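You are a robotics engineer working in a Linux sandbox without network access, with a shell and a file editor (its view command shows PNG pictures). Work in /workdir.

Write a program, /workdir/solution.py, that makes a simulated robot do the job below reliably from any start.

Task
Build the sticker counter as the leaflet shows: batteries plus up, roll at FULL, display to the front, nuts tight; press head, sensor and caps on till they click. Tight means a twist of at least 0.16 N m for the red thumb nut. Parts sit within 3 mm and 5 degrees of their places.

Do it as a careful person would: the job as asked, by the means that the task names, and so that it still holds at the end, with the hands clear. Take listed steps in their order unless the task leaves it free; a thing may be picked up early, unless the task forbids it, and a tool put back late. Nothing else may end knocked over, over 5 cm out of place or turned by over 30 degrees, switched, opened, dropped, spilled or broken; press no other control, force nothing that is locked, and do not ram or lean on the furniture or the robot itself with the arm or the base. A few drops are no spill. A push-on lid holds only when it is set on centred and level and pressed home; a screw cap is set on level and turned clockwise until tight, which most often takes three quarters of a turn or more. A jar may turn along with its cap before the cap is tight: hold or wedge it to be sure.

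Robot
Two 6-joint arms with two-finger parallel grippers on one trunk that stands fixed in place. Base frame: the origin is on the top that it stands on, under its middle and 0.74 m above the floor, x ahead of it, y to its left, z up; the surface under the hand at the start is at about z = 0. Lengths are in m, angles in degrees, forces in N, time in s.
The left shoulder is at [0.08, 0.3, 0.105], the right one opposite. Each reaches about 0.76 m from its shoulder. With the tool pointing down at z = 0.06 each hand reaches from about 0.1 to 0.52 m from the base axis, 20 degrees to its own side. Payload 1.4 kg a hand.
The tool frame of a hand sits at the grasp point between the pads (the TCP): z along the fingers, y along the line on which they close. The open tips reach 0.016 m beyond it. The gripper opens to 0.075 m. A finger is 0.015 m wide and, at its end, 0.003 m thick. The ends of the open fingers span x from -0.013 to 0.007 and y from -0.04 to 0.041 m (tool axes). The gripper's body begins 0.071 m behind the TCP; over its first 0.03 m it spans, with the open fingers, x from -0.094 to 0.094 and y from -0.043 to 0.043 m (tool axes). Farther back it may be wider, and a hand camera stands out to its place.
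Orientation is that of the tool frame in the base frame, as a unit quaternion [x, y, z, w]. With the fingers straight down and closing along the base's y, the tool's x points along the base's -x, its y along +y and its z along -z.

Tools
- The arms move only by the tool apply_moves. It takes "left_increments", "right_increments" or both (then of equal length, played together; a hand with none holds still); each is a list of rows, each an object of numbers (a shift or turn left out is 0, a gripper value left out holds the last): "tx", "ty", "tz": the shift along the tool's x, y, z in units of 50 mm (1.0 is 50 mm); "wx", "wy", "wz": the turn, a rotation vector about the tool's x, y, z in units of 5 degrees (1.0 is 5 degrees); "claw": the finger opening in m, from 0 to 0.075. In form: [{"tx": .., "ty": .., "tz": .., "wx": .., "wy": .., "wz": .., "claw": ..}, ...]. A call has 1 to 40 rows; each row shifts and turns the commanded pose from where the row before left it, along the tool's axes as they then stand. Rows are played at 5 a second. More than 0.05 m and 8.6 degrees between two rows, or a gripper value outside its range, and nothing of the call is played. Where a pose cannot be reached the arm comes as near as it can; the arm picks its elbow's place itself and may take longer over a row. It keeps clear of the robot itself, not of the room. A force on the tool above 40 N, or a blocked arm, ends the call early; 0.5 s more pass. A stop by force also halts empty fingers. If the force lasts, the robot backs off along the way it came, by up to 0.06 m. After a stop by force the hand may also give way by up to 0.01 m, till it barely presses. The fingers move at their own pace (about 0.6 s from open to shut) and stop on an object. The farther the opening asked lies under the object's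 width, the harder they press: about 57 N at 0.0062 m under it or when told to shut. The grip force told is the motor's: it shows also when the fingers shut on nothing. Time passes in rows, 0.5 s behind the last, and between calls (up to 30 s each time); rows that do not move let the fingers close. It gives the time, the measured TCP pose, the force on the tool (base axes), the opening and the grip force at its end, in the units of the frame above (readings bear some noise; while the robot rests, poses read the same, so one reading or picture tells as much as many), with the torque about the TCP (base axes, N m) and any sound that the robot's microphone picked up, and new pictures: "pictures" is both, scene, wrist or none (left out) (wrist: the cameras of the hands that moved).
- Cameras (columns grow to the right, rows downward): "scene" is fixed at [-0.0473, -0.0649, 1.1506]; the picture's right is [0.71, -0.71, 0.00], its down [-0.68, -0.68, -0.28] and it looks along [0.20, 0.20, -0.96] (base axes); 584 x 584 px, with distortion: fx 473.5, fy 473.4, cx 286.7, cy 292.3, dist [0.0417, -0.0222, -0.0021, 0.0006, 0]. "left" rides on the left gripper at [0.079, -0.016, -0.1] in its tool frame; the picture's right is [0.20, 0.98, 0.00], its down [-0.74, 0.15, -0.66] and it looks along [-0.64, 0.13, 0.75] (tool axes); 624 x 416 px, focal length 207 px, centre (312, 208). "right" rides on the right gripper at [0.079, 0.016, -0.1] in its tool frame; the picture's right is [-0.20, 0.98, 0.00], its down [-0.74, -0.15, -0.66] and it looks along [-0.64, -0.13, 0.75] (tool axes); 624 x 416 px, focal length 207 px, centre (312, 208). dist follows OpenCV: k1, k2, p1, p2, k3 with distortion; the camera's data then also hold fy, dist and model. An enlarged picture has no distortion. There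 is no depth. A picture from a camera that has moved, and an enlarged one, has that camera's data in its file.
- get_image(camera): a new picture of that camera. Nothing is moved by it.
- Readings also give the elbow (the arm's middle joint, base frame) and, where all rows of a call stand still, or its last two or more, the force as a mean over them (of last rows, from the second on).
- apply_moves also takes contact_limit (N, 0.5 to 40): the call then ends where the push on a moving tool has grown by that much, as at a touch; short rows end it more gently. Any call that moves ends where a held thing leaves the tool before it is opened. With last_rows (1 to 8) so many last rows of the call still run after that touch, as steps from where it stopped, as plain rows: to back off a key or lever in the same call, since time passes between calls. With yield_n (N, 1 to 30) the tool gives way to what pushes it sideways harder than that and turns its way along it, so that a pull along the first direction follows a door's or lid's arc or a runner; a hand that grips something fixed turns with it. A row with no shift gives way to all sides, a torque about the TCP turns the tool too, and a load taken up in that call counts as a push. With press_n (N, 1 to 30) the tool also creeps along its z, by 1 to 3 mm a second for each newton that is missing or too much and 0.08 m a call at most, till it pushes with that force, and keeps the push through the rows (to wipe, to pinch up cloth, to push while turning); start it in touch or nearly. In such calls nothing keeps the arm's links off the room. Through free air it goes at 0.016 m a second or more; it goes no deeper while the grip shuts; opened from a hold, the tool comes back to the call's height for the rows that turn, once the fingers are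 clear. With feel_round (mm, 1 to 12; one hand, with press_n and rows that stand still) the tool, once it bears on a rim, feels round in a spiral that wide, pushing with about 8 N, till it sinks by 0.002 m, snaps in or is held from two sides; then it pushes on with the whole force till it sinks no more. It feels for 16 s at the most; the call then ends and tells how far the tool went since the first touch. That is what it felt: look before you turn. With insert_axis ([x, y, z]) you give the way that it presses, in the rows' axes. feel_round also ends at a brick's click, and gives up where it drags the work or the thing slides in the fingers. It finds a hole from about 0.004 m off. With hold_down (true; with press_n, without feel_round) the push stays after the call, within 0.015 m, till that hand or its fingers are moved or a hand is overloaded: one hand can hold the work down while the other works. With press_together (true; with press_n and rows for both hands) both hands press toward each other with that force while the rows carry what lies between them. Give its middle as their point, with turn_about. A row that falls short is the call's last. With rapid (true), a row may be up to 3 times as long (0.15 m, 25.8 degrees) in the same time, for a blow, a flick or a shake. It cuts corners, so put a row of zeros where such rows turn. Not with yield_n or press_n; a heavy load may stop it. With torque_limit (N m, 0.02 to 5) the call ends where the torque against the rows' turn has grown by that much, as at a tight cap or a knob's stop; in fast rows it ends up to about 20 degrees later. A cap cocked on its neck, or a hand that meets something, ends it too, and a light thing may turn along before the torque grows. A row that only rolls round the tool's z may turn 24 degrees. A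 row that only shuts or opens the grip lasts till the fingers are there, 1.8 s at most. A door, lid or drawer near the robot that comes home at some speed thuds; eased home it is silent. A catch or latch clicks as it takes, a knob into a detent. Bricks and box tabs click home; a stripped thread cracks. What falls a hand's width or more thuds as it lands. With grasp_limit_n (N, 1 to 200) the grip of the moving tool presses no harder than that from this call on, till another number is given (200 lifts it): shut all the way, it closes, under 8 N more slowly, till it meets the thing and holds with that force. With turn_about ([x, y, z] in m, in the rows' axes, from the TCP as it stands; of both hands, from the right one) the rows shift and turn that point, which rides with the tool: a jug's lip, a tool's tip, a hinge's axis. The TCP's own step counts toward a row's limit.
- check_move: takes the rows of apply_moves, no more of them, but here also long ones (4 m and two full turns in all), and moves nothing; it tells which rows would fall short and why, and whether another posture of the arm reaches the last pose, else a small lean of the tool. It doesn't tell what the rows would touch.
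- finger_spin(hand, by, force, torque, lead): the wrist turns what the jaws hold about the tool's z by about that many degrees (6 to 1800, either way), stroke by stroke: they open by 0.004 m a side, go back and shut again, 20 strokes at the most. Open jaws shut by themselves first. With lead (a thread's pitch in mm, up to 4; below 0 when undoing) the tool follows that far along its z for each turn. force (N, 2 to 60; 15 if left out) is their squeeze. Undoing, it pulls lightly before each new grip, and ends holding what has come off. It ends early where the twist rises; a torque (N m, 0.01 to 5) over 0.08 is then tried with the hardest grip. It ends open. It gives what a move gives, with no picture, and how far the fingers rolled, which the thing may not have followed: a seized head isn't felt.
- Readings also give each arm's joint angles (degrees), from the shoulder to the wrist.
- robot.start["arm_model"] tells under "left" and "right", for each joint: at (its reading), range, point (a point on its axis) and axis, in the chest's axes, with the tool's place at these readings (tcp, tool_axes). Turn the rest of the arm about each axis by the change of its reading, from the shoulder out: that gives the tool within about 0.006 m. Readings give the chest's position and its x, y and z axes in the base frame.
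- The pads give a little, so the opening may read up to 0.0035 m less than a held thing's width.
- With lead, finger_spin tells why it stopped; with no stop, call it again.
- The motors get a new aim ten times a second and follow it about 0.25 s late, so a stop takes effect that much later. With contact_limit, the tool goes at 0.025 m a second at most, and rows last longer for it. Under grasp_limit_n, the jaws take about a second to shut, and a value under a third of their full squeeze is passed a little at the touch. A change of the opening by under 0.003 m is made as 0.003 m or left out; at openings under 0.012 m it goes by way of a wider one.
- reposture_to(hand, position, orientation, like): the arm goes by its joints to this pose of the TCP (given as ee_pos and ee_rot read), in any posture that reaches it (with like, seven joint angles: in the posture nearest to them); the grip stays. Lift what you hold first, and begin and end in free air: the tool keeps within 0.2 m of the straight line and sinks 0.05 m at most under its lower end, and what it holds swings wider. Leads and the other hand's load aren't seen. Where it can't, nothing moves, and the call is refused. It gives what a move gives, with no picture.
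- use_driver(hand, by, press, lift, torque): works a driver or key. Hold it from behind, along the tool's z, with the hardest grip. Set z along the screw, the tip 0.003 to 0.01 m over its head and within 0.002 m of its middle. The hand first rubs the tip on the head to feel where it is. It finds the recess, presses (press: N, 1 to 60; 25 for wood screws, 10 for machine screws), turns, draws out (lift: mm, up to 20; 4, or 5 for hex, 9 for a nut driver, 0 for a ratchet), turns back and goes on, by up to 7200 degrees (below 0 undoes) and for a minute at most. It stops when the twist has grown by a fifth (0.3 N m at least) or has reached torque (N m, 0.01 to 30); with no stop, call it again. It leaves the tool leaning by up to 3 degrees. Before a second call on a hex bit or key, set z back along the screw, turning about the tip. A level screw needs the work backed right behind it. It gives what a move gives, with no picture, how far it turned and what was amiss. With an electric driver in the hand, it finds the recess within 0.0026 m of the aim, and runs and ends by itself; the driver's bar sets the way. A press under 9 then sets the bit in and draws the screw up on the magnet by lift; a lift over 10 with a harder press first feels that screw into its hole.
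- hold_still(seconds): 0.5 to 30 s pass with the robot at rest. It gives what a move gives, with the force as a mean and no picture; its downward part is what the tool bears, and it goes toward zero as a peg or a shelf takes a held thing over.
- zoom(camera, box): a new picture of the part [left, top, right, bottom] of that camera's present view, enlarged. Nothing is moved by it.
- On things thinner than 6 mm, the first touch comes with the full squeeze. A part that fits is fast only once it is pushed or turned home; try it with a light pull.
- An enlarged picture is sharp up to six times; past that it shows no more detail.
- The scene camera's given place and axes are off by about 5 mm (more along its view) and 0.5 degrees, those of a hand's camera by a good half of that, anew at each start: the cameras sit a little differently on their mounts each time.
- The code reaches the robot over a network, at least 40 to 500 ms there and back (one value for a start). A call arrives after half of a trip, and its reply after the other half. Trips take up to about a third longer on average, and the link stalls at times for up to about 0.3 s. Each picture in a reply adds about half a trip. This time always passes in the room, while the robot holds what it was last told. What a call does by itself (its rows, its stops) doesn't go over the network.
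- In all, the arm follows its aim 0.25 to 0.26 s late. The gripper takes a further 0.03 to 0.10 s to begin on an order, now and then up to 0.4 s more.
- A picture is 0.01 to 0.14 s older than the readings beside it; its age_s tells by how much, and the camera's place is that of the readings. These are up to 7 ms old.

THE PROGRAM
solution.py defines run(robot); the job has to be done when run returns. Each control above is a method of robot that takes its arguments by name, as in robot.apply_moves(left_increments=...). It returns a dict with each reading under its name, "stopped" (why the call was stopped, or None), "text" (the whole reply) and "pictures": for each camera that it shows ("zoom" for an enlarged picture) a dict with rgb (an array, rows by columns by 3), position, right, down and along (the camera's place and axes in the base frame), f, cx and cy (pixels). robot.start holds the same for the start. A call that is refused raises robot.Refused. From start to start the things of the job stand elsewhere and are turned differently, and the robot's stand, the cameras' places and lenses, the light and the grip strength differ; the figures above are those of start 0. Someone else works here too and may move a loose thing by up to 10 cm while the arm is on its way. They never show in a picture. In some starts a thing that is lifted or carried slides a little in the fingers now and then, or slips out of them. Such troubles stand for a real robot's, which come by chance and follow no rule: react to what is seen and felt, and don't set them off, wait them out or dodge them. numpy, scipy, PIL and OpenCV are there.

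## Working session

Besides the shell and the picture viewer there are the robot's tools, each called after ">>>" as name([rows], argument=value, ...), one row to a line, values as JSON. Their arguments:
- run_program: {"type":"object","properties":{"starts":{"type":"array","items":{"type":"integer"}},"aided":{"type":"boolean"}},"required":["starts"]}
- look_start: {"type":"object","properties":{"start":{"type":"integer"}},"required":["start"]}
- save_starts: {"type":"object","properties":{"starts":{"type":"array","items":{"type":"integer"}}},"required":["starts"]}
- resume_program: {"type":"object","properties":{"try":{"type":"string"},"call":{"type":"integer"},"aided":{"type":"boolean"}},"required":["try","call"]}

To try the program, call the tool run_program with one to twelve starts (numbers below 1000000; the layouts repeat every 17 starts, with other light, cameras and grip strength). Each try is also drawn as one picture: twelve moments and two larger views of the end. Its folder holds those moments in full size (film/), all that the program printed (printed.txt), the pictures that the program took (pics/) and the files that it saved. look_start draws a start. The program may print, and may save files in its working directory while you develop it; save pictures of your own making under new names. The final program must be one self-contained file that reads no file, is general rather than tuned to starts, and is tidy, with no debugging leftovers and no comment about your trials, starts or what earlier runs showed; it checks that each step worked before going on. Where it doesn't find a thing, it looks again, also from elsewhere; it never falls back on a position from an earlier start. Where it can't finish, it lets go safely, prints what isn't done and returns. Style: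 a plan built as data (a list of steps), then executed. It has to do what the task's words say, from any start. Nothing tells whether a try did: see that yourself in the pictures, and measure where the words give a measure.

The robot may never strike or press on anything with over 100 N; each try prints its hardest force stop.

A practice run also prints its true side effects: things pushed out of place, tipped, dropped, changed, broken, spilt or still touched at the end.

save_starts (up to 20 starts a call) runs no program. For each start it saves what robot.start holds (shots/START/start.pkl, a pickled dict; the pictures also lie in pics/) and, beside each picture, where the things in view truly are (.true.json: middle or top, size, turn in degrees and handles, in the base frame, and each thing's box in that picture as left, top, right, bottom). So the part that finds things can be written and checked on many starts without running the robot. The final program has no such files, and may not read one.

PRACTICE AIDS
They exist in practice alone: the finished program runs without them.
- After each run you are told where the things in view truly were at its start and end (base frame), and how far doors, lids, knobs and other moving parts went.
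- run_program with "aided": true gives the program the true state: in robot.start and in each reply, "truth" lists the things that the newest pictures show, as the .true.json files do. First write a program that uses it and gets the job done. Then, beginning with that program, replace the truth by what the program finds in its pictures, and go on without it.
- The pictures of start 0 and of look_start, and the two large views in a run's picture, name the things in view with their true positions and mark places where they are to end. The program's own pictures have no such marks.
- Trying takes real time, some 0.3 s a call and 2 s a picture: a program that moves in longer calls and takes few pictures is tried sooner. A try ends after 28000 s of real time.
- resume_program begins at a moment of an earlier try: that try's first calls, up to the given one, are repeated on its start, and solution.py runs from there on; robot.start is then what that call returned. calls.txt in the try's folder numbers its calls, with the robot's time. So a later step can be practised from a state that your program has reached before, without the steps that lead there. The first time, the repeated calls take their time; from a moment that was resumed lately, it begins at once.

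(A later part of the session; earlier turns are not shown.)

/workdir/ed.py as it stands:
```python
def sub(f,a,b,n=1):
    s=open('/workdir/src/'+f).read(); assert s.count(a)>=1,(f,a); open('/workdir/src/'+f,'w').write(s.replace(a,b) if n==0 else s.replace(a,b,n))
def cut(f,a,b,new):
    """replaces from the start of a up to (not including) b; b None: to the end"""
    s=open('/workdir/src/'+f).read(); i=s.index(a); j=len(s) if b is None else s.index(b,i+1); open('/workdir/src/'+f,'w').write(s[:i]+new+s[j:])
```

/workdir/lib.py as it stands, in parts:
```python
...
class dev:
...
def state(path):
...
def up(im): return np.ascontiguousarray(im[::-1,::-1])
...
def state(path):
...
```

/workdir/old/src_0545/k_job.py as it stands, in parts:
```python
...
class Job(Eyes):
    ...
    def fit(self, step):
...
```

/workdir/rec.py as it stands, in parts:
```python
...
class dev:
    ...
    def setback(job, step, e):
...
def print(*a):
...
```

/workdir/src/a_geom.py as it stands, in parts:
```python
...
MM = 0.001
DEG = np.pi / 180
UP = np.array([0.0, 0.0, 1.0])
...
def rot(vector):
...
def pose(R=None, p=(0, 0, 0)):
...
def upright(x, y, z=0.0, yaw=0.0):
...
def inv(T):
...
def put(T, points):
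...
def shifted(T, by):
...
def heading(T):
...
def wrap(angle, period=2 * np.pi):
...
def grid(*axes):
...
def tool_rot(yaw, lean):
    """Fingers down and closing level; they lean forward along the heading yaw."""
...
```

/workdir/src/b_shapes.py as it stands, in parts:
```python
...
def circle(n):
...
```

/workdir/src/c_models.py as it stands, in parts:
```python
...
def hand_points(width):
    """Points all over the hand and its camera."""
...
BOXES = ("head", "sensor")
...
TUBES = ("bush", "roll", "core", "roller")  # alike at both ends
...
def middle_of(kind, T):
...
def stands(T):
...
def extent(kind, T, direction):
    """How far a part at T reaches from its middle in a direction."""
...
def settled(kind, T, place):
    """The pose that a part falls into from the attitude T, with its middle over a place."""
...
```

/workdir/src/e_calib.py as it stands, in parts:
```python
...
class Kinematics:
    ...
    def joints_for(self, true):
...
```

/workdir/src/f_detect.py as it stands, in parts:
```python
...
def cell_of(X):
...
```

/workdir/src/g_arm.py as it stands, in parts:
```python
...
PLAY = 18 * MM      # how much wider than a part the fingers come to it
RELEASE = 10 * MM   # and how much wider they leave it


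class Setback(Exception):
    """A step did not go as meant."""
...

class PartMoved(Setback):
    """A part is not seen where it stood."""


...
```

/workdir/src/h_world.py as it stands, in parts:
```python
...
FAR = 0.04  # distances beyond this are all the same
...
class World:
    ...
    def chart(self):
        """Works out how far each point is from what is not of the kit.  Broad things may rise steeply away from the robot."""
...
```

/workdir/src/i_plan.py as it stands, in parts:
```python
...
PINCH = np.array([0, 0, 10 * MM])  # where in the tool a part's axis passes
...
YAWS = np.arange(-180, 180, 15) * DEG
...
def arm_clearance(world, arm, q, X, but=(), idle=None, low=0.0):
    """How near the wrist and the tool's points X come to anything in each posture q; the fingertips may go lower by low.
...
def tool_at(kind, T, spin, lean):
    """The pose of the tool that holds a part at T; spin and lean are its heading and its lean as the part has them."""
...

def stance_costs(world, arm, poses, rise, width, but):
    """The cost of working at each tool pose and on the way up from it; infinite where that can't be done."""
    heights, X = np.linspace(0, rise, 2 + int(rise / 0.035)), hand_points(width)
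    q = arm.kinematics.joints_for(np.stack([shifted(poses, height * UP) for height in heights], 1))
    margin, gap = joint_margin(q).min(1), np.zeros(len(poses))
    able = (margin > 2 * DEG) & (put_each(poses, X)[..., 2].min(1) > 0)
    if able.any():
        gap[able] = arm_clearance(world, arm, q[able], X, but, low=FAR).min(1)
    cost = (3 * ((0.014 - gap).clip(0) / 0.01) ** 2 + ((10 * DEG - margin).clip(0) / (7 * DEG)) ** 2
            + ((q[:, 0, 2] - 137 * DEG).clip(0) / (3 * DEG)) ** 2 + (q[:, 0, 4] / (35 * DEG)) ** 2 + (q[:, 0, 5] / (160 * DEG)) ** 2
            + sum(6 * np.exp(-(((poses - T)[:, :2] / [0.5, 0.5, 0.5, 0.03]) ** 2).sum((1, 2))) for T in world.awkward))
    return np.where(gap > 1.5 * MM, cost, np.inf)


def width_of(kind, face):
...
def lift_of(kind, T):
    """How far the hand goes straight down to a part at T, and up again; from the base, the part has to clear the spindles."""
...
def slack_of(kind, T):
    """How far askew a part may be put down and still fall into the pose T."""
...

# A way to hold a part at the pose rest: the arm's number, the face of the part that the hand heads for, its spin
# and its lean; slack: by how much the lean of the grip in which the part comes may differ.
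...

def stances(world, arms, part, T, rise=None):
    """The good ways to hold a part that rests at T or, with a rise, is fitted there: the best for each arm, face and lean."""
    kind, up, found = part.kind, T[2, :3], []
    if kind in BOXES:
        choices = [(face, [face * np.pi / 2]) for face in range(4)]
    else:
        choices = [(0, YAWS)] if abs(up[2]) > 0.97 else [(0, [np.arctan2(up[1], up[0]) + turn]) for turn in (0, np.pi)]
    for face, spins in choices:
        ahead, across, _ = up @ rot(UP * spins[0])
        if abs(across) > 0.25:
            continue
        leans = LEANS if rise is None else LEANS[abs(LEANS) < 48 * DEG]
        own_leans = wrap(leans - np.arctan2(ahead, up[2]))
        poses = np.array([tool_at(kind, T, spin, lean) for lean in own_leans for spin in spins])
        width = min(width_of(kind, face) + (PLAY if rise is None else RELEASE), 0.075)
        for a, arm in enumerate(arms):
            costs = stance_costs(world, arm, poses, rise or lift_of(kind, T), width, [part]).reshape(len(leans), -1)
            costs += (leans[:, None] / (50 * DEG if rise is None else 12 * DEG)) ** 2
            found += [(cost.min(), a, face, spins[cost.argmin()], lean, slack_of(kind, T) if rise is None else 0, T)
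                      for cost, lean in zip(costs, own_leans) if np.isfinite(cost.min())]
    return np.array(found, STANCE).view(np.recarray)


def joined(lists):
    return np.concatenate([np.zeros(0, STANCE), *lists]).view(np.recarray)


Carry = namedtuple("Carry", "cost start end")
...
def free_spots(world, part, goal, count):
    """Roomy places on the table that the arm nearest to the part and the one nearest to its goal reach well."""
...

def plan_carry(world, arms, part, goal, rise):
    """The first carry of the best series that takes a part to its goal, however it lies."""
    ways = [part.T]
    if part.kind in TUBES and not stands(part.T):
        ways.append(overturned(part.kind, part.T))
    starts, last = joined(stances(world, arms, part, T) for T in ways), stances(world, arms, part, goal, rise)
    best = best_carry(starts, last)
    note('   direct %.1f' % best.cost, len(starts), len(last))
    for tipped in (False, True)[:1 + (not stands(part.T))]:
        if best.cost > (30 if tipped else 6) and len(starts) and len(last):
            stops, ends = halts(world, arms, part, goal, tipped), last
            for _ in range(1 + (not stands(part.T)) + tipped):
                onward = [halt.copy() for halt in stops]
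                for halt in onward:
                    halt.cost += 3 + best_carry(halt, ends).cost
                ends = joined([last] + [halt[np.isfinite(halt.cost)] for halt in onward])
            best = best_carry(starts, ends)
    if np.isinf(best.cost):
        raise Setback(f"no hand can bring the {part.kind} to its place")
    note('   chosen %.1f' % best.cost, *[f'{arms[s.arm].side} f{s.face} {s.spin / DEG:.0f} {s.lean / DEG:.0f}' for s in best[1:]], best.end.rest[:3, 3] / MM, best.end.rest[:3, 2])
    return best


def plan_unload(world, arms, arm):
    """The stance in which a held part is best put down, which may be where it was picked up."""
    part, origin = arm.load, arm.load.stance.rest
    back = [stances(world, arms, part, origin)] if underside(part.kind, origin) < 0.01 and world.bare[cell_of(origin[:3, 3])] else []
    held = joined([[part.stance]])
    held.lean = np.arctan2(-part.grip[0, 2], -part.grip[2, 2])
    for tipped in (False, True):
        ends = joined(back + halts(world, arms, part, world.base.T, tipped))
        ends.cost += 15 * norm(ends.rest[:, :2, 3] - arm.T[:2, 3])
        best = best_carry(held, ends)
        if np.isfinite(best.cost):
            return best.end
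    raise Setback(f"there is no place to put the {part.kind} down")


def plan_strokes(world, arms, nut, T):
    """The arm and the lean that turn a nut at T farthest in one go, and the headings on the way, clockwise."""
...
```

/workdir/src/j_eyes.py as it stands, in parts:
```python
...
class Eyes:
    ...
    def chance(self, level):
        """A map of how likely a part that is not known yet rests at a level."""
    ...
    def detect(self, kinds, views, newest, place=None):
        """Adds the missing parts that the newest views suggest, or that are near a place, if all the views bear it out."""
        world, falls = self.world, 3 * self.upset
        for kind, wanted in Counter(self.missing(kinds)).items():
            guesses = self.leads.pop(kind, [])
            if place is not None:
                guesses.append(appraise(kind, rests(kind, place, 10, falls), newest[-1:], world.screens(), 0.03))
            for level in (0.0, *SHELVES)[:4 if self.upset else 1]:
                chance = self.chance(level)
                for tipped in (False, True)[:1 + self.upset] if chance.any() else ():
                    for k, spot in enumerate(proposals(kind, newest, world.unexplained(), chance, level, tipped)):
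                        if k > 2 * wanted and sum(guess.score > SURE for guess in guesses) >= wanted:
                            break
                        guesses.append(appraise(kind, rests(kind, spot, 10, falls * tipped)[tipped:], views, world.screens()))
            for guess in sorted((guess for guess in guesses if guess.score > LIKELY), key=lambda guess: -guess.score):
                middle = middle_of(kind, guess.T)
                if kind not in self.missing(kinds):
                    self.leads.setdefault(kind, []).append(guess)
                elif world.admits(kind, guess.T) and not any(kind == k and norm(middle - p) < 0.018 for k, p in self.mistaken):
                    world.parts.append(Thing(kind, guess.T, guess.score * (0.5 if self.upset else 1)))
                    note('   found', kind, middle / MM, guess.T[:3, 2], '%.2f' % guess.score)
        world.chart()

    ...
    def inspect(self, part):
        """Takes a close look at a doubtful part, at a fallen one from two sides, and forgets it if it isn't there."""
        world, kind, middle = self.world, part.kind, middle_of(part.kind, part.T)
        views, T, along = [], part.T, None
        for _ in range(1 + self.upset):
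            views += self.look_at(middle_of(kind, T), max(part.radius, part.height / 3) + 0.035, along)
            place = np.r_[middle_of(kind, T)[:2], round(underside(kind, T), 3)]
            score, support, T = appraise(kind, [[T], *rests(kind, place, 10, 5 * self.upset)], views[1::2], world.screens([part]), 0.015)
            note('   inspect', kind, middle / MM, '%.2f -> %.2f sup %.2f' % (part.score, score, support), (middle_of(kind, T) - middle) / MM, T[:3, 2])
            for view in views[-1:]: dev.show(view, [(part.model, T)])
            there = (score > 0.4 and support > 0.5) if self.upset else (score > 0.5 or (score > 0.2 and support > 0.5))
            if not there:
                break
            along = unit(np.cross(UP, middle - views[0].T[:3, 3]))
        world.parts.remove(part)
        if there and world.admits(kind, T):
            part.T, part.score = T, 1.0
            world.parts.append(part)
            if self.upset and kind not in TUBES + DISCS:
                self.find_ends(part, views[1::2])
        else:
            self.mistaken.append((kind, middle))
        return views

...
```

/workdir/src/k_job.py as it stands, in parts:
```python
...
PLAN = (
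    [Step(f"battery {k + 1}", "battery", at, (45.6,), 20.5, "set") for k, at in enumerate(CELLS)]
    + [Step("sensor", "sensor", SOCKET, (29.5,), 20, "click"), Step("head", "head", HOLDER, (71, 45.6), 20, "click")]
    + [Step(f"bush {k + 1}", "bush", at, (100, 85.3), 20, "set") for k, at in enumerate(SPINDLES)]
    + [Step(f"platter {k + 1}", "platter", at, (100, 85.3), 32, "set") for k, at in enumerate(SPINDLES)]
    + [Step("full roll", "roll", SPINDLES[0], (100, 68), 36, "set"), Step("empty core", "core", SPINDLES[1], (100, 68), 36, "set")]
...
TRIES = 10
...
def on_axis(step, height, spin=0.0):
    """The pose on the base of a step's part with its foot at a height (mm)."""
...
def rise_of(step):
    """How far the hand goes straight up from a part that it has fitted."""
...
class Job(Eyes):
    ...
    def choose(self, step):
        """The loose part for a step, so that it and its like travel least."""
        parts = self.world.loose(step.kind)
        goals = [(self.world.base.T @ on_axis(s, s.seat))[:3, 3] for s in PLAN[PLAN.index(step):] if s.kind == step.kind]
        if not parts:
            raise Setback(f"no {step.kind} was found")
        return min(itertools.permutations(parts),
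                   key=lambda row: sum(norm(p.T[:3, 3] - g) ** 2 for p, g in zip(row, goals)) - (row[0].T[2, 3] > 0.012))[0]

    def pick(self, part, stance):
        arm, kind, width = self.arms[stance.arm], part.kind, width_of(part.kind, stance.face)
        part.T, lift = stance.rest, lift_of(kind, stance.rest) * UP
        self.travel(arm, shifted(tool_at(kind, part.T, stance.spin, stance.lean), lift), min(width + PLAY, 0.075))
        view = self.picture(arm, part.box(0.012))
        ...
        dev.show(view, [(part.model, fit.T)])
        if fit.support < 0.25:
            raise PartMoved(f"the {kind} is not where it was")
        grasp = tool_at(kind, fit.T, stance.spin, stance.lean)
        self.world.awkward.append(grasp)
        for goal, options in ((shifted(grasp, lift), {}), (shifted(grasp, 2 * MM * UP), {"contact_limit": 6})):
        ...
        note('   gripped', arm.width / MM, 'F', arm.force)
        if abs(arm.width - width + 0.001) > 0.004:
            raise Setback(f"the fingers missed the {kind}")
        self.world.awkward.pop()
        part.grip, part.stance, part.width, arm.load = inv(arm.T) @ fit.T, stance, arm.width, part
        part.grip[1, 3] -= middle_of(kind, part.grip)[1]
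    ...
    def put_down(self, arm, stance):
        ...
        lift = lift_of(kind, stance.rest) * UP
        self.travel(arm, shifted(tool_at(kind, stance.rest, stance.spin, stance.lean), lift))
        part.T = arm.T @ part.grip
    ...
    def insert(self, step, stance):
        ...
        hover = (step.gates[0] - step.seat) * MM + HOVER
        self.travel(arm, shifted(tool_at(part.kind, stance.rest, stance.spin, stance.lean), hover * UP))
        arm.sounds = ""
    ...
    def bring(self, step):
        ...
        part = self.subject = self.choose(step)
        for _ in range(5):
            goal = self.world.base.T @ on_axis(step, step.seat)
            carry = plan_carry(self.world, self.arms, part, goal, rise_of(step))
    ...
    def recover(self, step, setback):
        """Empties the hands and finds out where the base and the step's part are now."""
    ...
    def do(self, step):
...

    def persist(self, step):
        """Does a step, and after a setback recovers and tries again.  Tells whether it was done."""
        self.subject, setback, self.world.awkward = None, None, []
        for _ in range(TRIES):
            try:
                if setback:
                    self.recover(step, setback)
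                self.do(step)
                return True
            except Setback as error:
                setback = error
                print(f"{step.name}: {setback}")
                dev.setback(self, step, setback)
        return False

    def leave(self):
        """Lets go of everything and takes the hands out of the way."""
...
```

```bash
cd /workdir && cat > e.py <<'E'
from ed import *
sub('j_eyes.py','''[:1 + self.upset] if chance.any() else ():''','''[:1 + self.upset] if newest and chance.any() else ():''')
sub('j_eyes.py','''        views, T, along = [], part.T, None
        for _ in range(1 + self.upset):''','''        views, T, along, fallen = [], part.T, None, self.upset or not stands(part.T)
        for _ in range(1 + fallen):''')
sub('j_eyes.py','10, 5 * self.upset)]','10, 5 * fallen)]')
sub('j_eyes.py','''support > 0.5) if self.upset else''','''support > 0.5) if fallen else''')
sub('j_eyes.py','''            if self.upset and kind not in TUBES''','''            if fallen and kind not in TUBES''')
sub('g_arm.py','''RELEASE = 10 * MM   # and how much wider they leave it
''','''RELEASE = 10 * MM   # and how much wider they leave it, or come to one that is hemmed in
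''')
sub('i_plan.py','''def stance_costs(world, arm, poses, rise, width, but):''','''def stance_costs(world, arm, poses, rise, width, but, least=1.5 * MM):''')
sub('i_plan.py','''np.where(gap > 1.5 * MM, cost, np.inf)''','''np.where(able & (gap > least), cost, np.inf)''')
cut('i_plan.py','# A way to hold a part','def stances(','''# A way to hold a part at the pose rest: the arm's number, the face of the part that the hand heads for and the hand's
# lean; slack: by how much the lean of the grip in which the part comes may differ; width: the part's between the
# fingers; opening: that of the fingers round it; tool: the tool's pose on the part.
STANCE = np.dtype([("cost", float), ("arm", int), ("face", int), ("lean", float), ("slack", float), ("width", float),
                   ("opening", float), ("rest", float, (4, 4)), ("tool", float, (4, 4))])


''')
cut('i_plan.py','''        own_leans = wrap(''','def joined(','''        own_leans = wrap(leans - np.arctan2(ahead * (len(spins) == 1), up[2]))
        poses = np.array([[tool_at(kind, T, spin, lean) for spin in spins] for lean in own_leans])
        width, slack = width_of(kind, face), slack_of(kind, T) if rise is None else 0
        opening = min(width + (PLAY if rise is None else RELEASE), 0.075)
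        for a, arm in enumerate(arms):
            costs = stance_costs(world, arm, np.concatenate(poses), rise or lift_of(kind, T), opening, [part]).reshape(len(leans), -1)
            costs += (leans[:, None] / (50 * DEG if rise is None else 12 * DEG)) ** 2
            found += [(cost.min(), a, face, lean, slack, width, opening, T, inv(T) @ tools[cost.argmin()])
                      for cost, lean, tools in zip(costs, own_leans, poses) if np.isfinite(cost.min())]
    return np.array(found, STANCE).view(np.recarray)


def cramped_stances(world, arms, part):
    """Ways to get hold of a part that is hemmed in, the best first: by any two sides, near its top, also off its middle."""
    kind, T, found = part.kind, part.T, []
    middle, top = middle_of(kind, T), extent(kind, T, UP)
    any_way = kind not in BOXES and abs(T[2, 2]) > 0.9
    axis = T[:3, 2 if abs(T[2, 2]) < 0.5 else 0]
    for yaw in YAWS if any_way else np.arctan2(axis[1], axis[0]) + np.arange(4) * np.pi / 2:
        ahead, across = rot(UP * yaw).T[:2]
        width = width_of(kind, 0) if any_way else 2 * extent(kind, T, across)
        flank = kind not in BOXES and abs(ahead @ T[:3, 2]) > 0.7
        slide = 0.6 * extent(kind, T, ahead) * (flank or kind in BOXES)
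        pinch = middle + UP * max(min(3 * MM, top) if flank else top - 4 * MM, 8 * MM - top)
        choices = grid(np.unique([-slide, 0, slide]), np.array([0, 15, 30, 45, -15, -30]) * DEG)
        poses = np.array([pose(tool_rot(yaw, lean), pinch + by * ahead - tool_rot(yaw, lean) @ PINCH) for by, lean in choices])
        for a, arm in enumerate(arms if width < 0.068 else ()):
            costs = stance_costs(world, arm, poses, lift_of(kind, T), width + RELEASE, [part], -2 * MM)
            costs += ((choices / [0.03, 50 * DEG]) ** 2).sum(1)
            if np.isfinite(costs.min()):
                found.append((costs.min(), a, -1, 0, 0, width, width + RELEASE, T, inv(T) @ poses[costs.argmin()]))
    return np.array(sorted(found, key=lambda stance: stance[0]), STANCE).view(np.recarray)


''')
cut('i_plan.py','def plan_carry(','    ways = [part.T]','''def carry_aside(world, arms, part, start):
    """The carry that takes a part to a free spot as it lies."""
    poses = np.array([settled(part.kind, upright(0, 0, 0, yaw) @ start.rest, spot)
                      for spot in free_spots(world, part, world.base.T, 4) for yaw in YAWS[::2]])
    if not len(poses):
        return Carry(np.inf, None, None)
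    costs = stance_costs(world, arms[start.arm], poses @ start.tool, lift_of(part.kind, poses[0]), start.opening, [part])
    end = joined([[start]])[0]
    end.rest, end.slack = poses[costs.argmin()], 20 * DEG
    return Carry(start.cost + costs.min(), start, end)


def plan_carry(world, arms, part, goal, rise):
    """The first carry of the best series that takes a part to its goal, however it lies."""
''')
sub('i_plan.py','''    if np.isinf(best.cost):
        raise Setback(f"no hand''','''    if np.isinf(best.cost) and len(last):
        aside = [carry_aside(world, arms, part, start) for start in cramped_stances(world, arms, part)[:4]]
        best = min([best, *aside], key=lambda carry: carry.cost)
    if np.isinf(best.cost):
        raise Setback(f"no hand''')
sub('i_plan.py',"""f{s.face} {s.spin / DEG:.0f} {s.lean""","""f{s.face} {heading(s.rest @ s.tool) / DEG:.0f} {s.lean""")
sub('i_plan.py','''            return best.end
    raise Setback(f"there is no place to put the {part.kind} down")''','''            return best.end
    aside = carry_aside(world, arms, part, part.stance)
    if np.isinf(aside.cost):
        raise Setback(f"there is no place to put the {part.kind} down")
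    return aside.end''')
sub('i_plan.py','''    for tipped in (False, True):
        ends = joined(back''','''    for tipped in (False, True) if part.stance.face >= 0 else ():
        ends = joined(back''')
sub('k_job.py','''        arm, kind, width = self.arms[stance.arm], part.kind, width_of(part.kind, stance.face)
''','''        arm, kind = self.arms[stance.arm], part.kind
''')
sub('k_job.py','''shifted(tool_at(kind, part.T, stance.spin, stance.lean), lift), min(width + PLAY, 0.075))''','''shifted(part.T @ stance.tool, lift), min(stance.opening, 0.075))''')
sub('k_job.py','''        grasp = tool_at(kind, fit.T, stance.spin, stance.lean)
''','''        T = fit.T
        if not stands(T):  # one view tells the depth of a fallen part poorly
            rise, sight = (middle_of(kind, T) - middle_of(kind, part.T))[2], view.T[:3, 3] - middle_of(kind, T)
            T = shifted(T, sight / sight[2] * (np.clip(rise, -4 * MM, 6 * MM) - rise))
        grasp = T @ stance.tool
''')
sub('k_job.py','''abs(arm.width - width + 0.001) > 0.004:''','''abs(arm.width - stance.width + 0.001) > 0.004:''')
sub('k_job.py','''inv(arm.T) @ fit.T, stance,''','''inv(arm.T) @ T, stance,''')
sub('k_job.py','''shifted(tool_at(kind, stance.rest, stance.spin, stance.lean), lift))''','''shifted(stance.rest @ stance.tool, lift))''')
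sub('k_job.py','''shifted(tool_at(part.kind, stance.rest, stance.spin, stance.lean), hover * UP))''','''shifted(stance.rest @ stance.tool, hover * UP))''')
sub('k_job.py','''        for _ in range(5):
            goal''','''        for _ in range(6):
            goal''')
cut('k_job.py','    def persist(','    def leave(','''    def persist(self, step):
        """Does a step, and after a setback recovers and tries again, unless it gets nowhere.  Tells whether it was done."""
        self.subject, self.world.awkward, setbacks = None, [], []
        while len(setbacks) < TRIES and sum(isinstance(setback, DeadEnd) for setback in setbacks) < 4:
            try:
                if setbacks:
                    self.recover(step, setbacks[-1])
                self.do(step)
                return True
            except Setback as setback:
                setbacks.append(setback)
                print(f"{step.name}: {setback}")
                dev.setback(self, step, setback)
        return False

''')
sub('g_arm.py','''class PartMoved(''','''class DeadEnd(Setback):
    """A part is not found, or no way to take it."""


class PartMoved(''')
sub('k_job.py','''raise Setback(f"no {step.kind} was found")''','''raise DeadEnd(f"no {step.kind} was found")''')
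sub('i_plan.py','''raise Setback(f"no hand can bring''','''raise DeadEnd(f"no hand can bring''')
E
python3 e.py; grep -n "\.spin" src/*.py; cat > t.py <<'E'
from lib import *
import time
for s,calls,k in ((6,159,1),(9,177,1),(9,369,3),(9,548,17),(11,423,8),(3,372,15),(4,150,17),(11,149,4),(11,833,5)):
    d='runs/024_start%d'%s
    for n in range(31,70):
        job=state(d+'/state%d.pkl'%n)
        if job.calls==calls: break
    w=job.world;w.chart();step=PLAN[k];part=job.subject;t=time.time();print('==',s,n,part.kind,middle_of(part.kind,part.T)/MM,part.T[:3,2])
    try:
        c=plan_carry(w,job.arms,part,w.base.T@on_axis(step,step.seat),rise_of(step));a=job.arms[c.start.arm]
        print('  width %.1f gap %.1f'%(c.start.width/MM,arm_clearance(w,a,a.kinematics.joints_for(c.start.rest@c.start.tool),hand_points(c.start.opening),[part],low=FAR)/MM),'pinch',(put(c.start.tool,PINCH))/MM,'%.0fs'%(time.time()-t))
        part.T=c.end.rest;plan_carry(w,job.arms,part,w.base.T@on_axis(step,step.seat),rise_of(step));print('  %.0fs'%(time.time()-t))
    except Setback as e: print(e)
E
timeout 570 python3 t.py
```

```text
== 6 33 battery [211.02 311.73   7.  ] [-0.98 -0.2   0.  ]
   direct inf 0 15
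   chosen 3.1 left f-1 -168 0 left f-1 -108 0 [167.82 523.74   7.  ] [-0.31 -0.95  0.  ]
  width 14.0 gap 4.4 pinch [-3.  0. 40.] 2s
   direct inf 11 15
   chosen 13.7 left f0 -108 -90 left f0 180 -90 [235. 540.   7.] [-1.  0.  0.]
  9s
== 9 34 battery [ 441.85 -217.64    7.  ] [ 0.06  1.   -0.  ]
   direct inf 0 16
   chosen 3.3 right f-1 -94 0 right f-1 86 0 [ 101.61 -515.05    7.  ] [-0.06 -1.   -0.  ]
  width 14.0 gap 4.6 pinch [-3.  0. 10.] 1s
   direct inf 10 16
   chosen 13.9 right f0 86 90 right f0 60 90 [ 142.5  -488.35    7.  ] [-0.5  -0.87  0.  ]
  13s
== 9 44 head [ 473.55 -274.18   27.4 ] [-1.   -0.05  0.  ]
   direct inf 0 26
   chosen 0.3 right f-1 -87 0 right f-1 -117 0 [217.57 -84.18  27.4 ] [-0.89  0.46  0.  ]
  width 62.0 gap 13.6 pinch [23.4  0.  31. ] 1s
   direct inf 22 26
   chosen 11.0 right f2 -27 75 right f2 -30 59 [100. -80.   0.] [0. 0. 1.]
  8s
== 9 54 cap [ 460.13 -219.07    6.  ] [-0. -0.  1.]
   direct inf 0 26
no hand can bring the cap to its place
== 11 36 roll [370.69 -11.42  29.  ] [ 1.   -0.06 -0.  ]
   direct inf 0 23
   chosen 0.3 left f-1 86 0 left f-1 116 0 [ 174.77 -127.55   29.  ] [ 0.9   0.44 -0.  ]
  width 34.0 gap 32.9 pinch [-25.  -0.  17.] 1s
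   direct 22.2 44 23
   chosen 10.2 left f0 26 -55 left f0 -165 -35 [140. 110.   0.] [0. 0. 1.]
  7s
== 3 37 roller [377.58  79.65  29.  ] [ 1.   -0.04  0.  ]
   direct inf 0 26
   chosen 2.6 left f-1 -92 0 left f-1 -152 0 [131.66 105.95   9.  ] [ 0.46 -0.89  0.  ]
  width 36.0 gap 7.0 pinch [-5. -0. 18.] 2s
   direct inf 18 26
   chosen 13.0 left f0 118 -85 left f0 180 -85 [198. 110.   9.] [-1.  0.  0.]
  15s
== 4 33 cap [ 517.57 -146.54    7.5 ] [-0.73  0.69 -0.  ]
   direct inf 0 30
   chosen 6.1 right f-1 -133 0 right f-1 -103 0 [145.83  58.6    7.5 ] [-0.97  0.23 -0.  ]
  width 12.0 gap 0.0 pinch [ 3.5 -0.   6. ] 1s
   direct inf 19 30
   chosen 13.7 right f0 167 -90 right f0 -120 -90 [203.   75.2   7.5] [-0.5  -0.87  0.  ]
  14s
== 11 32 bush [ 494.84 -540.05   14.  ] [-0.87 -0.49  0.  ]
   direct inf 0 22
   chosen 3.9 right f-1 119 0 right f-1 119 0 [ 215.23 -597.06   14.  ] [-0.87 -0.49  0.  ]
  width 12.0 gap 3.5 pinch [-10.  -0.   6.] 1s
   direct inf 36 22
   chosen 16.1 right f0 -151 -55 right f0 45 -35 [ 100. -520.    0.] [0. 0. 1.]
  4s
== 11 48 bush [ 493.53 -541.69   14.  ] [-0.85 -0.52 -0.  ]
   direct inf 0 15
   chosen 5.5 right f-1 121 0 right f-1 151 0 [ 352.88 -374.74   14.  ] [-0.48 -0.88 -0.  ]
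  width 12.0 gap 1.2 pinch [-10.   0.   6.] 1s
   direct inf 24 15
   chosen 15.7 right f0 -119 -55 right f0 15 -35 [ 210. -600.    0.] [0. 0. 1.]
  4s
```

```bash
cd /workdir && cat > t.py <<'E'
from lib import *
ims=[]
for s,p in ((11,(494,-540)),(4,(517,-146)),(9,(474,-274)),(5,(261,187)),(6,(422,265)),(1,(500,0))):
    w=state('runs/024_start%d/state00.pkl'%s).world;w.chart();c=cell_of(np.array(p)*MM)
    im=np.dstack([w.bare*200,w.broad*120+w.bare*200,w.clutter*255]).clip(0,255).astype(np.uint8).copy();cv2.circle(im,(int(c[1]),int(c[0])),5,(255,0,0),1)
    ims.append(im[::-1,::-1]);print(s,w.bare[c],w.broad[c])
cv2.imwrite('v/a.png',np.vstack([np.hstack(ims[i:i+2]) for i in (0,2,4)])[...,::-1])
E
python3 t.py
```

```text
11 True False
4 True False
9 True False
5 True False
6 True False
1 True False
```

View /workdir/v/a.png

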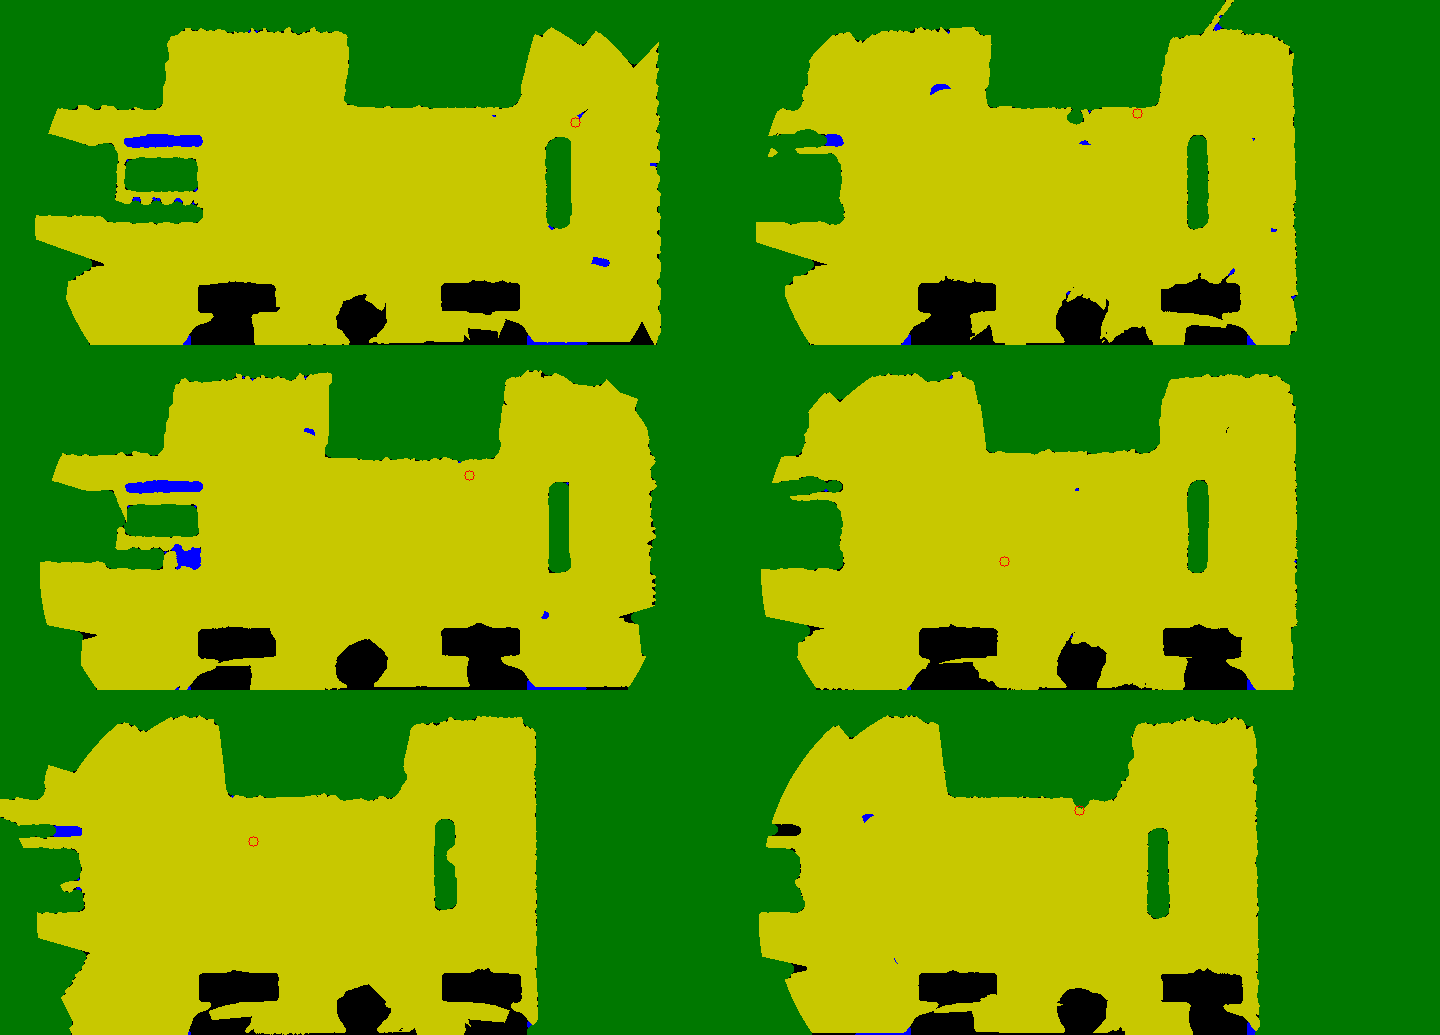

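```bash
cd /workdir; ls; wc -l src/*; cat mk.sh; cat rec.py; cat ed.py; cat lib.py
```

```text
c1.py
c3.py
chk.py
close_raw.pkl
d1.py
dev.py
disp.py
ds.py
e.py
ed.py
exp_head.py
f.sh
fake0.py
fake1.py
geo2.py
geo5.py
grab.py
kin.py
lib.py
m1.py
mk.sh
mont.py
n.sh
old
pics
rec.py
runs
shots
smoke.py
solution.py
src
st.py
start0
sv.py
t.py
t2.py
tq.py
v
w1.py
x1.py
x2.py
x3.py
   156 src/a_geom.py
   188 src/b_shapes.py
   141 src/c_models.py
   126 src/d_fit.py
   148 src/e_calib.py
   280 src/f_detect.py
   188 src/g_arm.py
   152 src/h_world.py
   305 src/i_plan.py
   253 src/j_eyes.py
   381 src/k_job.py
    14 src/l_run.py
  2332 total
#!/bin/bash
# mk.sh [LAST [STATE]]: development build
cd /workdir; cat src/[a-y]_*.py rec.py > solution.py
echo "dev.LAST = ${1:-20}" >> solution.py
[ -n "$2" ] && echo "dev.STATE = '$2'" >> solution.py
python3 -c "import ast;ast.parse(open('solution.py').read())"

# ---- development recorder ----
import pickle as _pk, traceback as _tb, time as _time, resource as _res, os as _os
np.set_printoptions(precision=1, suppress=True, linewidth=200)
_LOG = []
_NOTES = []
def _strip(r):
    r = dict(r)
    if 'pictures' in r:
        r['pictures'] = {c: {k: v for k, v in p.items() if k != 'rgb'} for c, p in r['pictures'].items()}
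    return r
def note(*a):
    _NOTES.append('[%d] ' % (len(_LOG) + dev.offset) + ' '.join(('%.3g' % x) if isinstance(x, float) else str(x) for x in a))
class _Rec:
    def __init__(s, robot):
        s._r = robot; s.start = robot.start; s.Refused = robot.Refused
    def __getattr__(s, name):
        def call(**kw):
            try:
                r = getattr(s._r, name)(**kw)
            except s._r.Refused as e:
                _LOG.append((name, kw, 'REFUSED ' + str(e))); note('REFUSED', name, e); raise
            _LOG.append((name, kw, _strip(r)))
            return r
        return call
class _P(_pk.Pickler):
    def persistent_id(s, o):
        if isinstance(o, _Rec): return 'robot'
        if isinstance(o, type) and globals().get(o.__name__) is o and o.__module__ == __name__: return o.__name__
class dev:
    offset = 0; shown = 0; LAST = 20; STATE = None
    def show(view, things):
        im = np.ascontiguousarray(view.rgb.astype(np.uint8)[..., ::-1])
        for i, (m, T) in enumerate(things):
            for u in outline(m, T, view, 6, things[:i] + things[i + 1:]).uv: cv2.circle(im, tuple(np.round(u * 16).astype(int)), 12, [(255, 0, 255), (0, 255, 0), (255, 255, 0)][i % 3], -1, cv2.LINE_AA, 4)
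        dev.shown += 1; cv2.imwrite('s%04d_%03d.jpg' % (len(_LOG) + dev.offset, dev.shown), im[::-1, ::-1])
    def save(job, k, name=None):
        job.done = k; job.calls = len(_LOG) + dev.offset; room, job.world.room = job.world.room, None
        import gzip
        with gzip.open('state%02d.pkl' % (name or k), 'wb', 1) as f: _P(f).dump(job)
        job.world.room = room; note('state', name or k, 'cpu %.0f mem %d' % (_time.process_time(), _res.getrusage(0).ru_maxrss / 1000))
    def load(path, robot):
        import gzip
        class U(_pk.Unpickler):
            def persistent_load(s, name): return robot if name == 'robot' else globals()[name]
        job = U(gzip.open(path, 'rb')).load(); job.world.chart(); return job
    def resume(robot):
        for path in (dev.STATE or '').split():
            job = dev.load('/workdir/' + path, robot)
            if all(norm(a.read[:3, 3] - robot.start[a.side + '_ee_pos']) < .002 for a in job.arms): dev.offset = job.calls; return job
        assert robot.start['t'] < 1, 'no state fits'
    def setback(job, step, e):
        dev.count += 1
        note('SETBACK', e, [(a.T @ a.load.grip)[:3, 3] / MM for a in job.arms if a.load]); job.pending = e
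        dev.save(job, PLAN.index(step), 30 + dev.count)
    count = 0; FAULTS = {}
def print(*a):
    note('PRINT', *a)
    if 'done' not in str(a[0]): __builtins__['print'](str(a[0])[:60], len(_LOG) + dev.offset) if isinstance(__builtins__, dict) else __builtins__.print(str(a[0])[:60], len(_LOG) + dev.offset)
def _run(robot):
    job = dev.resume(robot) or Job(robot)
    if job.world.base is None:
        job.survey()
    failed = []
    for step in PLAN[job.__dict__.get('done', 0):dev.LAST]:
        e, job.pending = job.__dict__.get('pending'), None
        if e:
            try: job.recover(step, e)
            except Setback as e2: note('SETBACK in resumed recovery', e2)
        else: dev.save(job, PLAN.index(step))
        note(step.name.upper())
        if not job.persist(step):
            failed.append(step.name); job.leave()
            if len(failed) > 2: break
        job.pending = None
    job.leave()
    dev.save(job, dev.LAST); print('FAILED', failed) if failed else print('ALL OK')
def run(robot):
    try:
        _run(_Rec(robot))
    except Exception:
        note(_tb.format_exc()); print('CRASH', _tb.format_exc()[-70:])
    finally:
        _pk.dump((_strip(robot.start), _LOG), open('rec.pkl', 'wb'))
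        open('notes.txt', 'w').write('\n'.join(_NOTES) + '\n')
def sub(f,a,b,n=1):
    s=open('/workdir/src/'+f).read(); assert s.count(a)>=1,(f,a); open('/workdir/src/'+f,'w').write(s.replace(a,b) if n==0 else s.replace(a,b,n))
def cut(f,a,b,new):
    """replaces from the start of a up to (not including) b; b None: to the end"""
    s=open('/workdir/src/'+f).read(); i=s.index(a); j=len(s) if b is None else s.index(b,i+1); open('/workdir/src/'+f,'w').write(s[:i]+new+s[j:])
# loads the parts in src/ into one namespace for offline work
import glob as _g
from dev import *
class dev:
    show=staticmethod(lambda *a:0);setback=staticmethod(lambda *a:0)
def note(*a):
    if 'heard' not in str(a[0]): print(*[('%.3g' % x) if isinstance(x, float) else x for x in a])
for _f in sorted(_g.glob('/workdir/src/[a-y]_*.py')): exec(compile(open(_f).read(),_f,'exec'))
from mont import mont
def draw(view,model,T,sc=1,col=(255,0,0),im=None,px=4,others=()):
    im=cv2.resize(view.rgb.astype(np.uint8),None,fx=sc,fy=sc,interpolation=cv2.INTER_CUBIC) if im is None else im
    for u in outline(model,T,view,px,others).uv: cv2.circle(im,tuple(np.round(((u+.5)*sc-.5)*16).astype(int)),10,col,-1,cv2.LINE_AA,4)
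    return im
import gzip
def state(path):
    class U(pickle.Unpickler):
        def persistent_load(s,name): return None if name=='robot' else globals()[name]
    job=U(gzip.open(path,'rb')).load()
    for k,v in dict(upset=False,subject=None).items(): job.__dict__.setdefault(k,v)
    job.world.__dict__.setdefault('awkward',[]);job.world.__dict__.setdefault('clutter',job.world.bare&False);job.__dict__.setdefault('last_seen',{})
    for k in ('broad','top'): job.world.__dict__.setdefault(k,None)
    job.world.__dict__.setdefault('empty',job.world.bare.copy())
    for a in job.arms: a.__dict__.setdefault('shut',False);a.__dict__.setdefault('way_in',a.read[:3,3])
    for p in job.world.parts: p.clicked=False;p.model=KINDS[p.kind].model
    return job
def views_of(d,job,first=0):
    """call number -> view, as the program had it"""
    st,log=load(d,False);A={a.side:a for a in job.arms};V={}
    for a in job.arms: a.take(st)
    for i,(n,kw,r) in enumerate(log):
        if isinstance(r,str): continue
        if 'left_ee_pos' in r:
            for a in job.arms: a.take(r)
        if n in('zoom','get_image') and kw['camera'] in A and i+1>=first:
            a=A[kw['camera']];p=list(r['pictures'].values())[0];v=View(dict(p,rgb=rd(p['file'])));v.arm=a;v.read=a.read;v.T=a.kinematics.camera(v);v.screens=[(hand_screen(a.width),inv(a.kinematics.mount))];v.enlarged=n=='zoom';v.tool=v.T@inv(a.kinematics.mount);v.width=a.width
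            V[i+1]=v
    return V,log
def up(im): return np.ascontiguousarray(im[::-1,::-1])
U6=np.repeat([DEG,MM],3)

def cases(pattern,tag):
    """recorded close-range measurements, with the world as it was"""
    for d in sorted(glob.glob('/workdir/runs/'+pattern)):
        job=state(d+'/state00.pkl');A={a.side:a for a in job.arms};w=job.world
        for c in pickle.load(open(d+'/close.pkl','rb')):
            if c['tag']!=tag: continue
            w.base.T=c['base'];w.parts=[]
            for kind,T,seat,grip in c['parts']: p=Thing(kind,T);p.seat=seat;p.grip=grip;w.parts.append(p)
            c['part']=w.parts[c['subject']] if c['subject'] is not None else None
            def make(x):
                a=A[x['side']];v=View(dict(x['pic'],rgb=rd('/workdir/'+x['pic']['file'])));v.arm=a;a.read=v.read=x['read'];a.width=x['width'];v.T=a.kinematics.camera(v)
                v.screens=[(hand_screen(a.width),inv(a.kinematics.mount))];v.enlarged=v.f>230;v.white=table_colour(v,w.screens(),a.white);return v
            c['id']='%s:%d'%(d.split('start')[1],c['views'][-1]['call']);c['get']=lambda c=c:[make(x) for x in c['views']]
            yield c,job
_state=state
def state(path):
    job=_state(path);w=job.world;w.base.model=BASE;job.__dict__.setdefault('leads',{})
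    for p in w.parts: p.model=KINDS[p.kind].model
    return job
```

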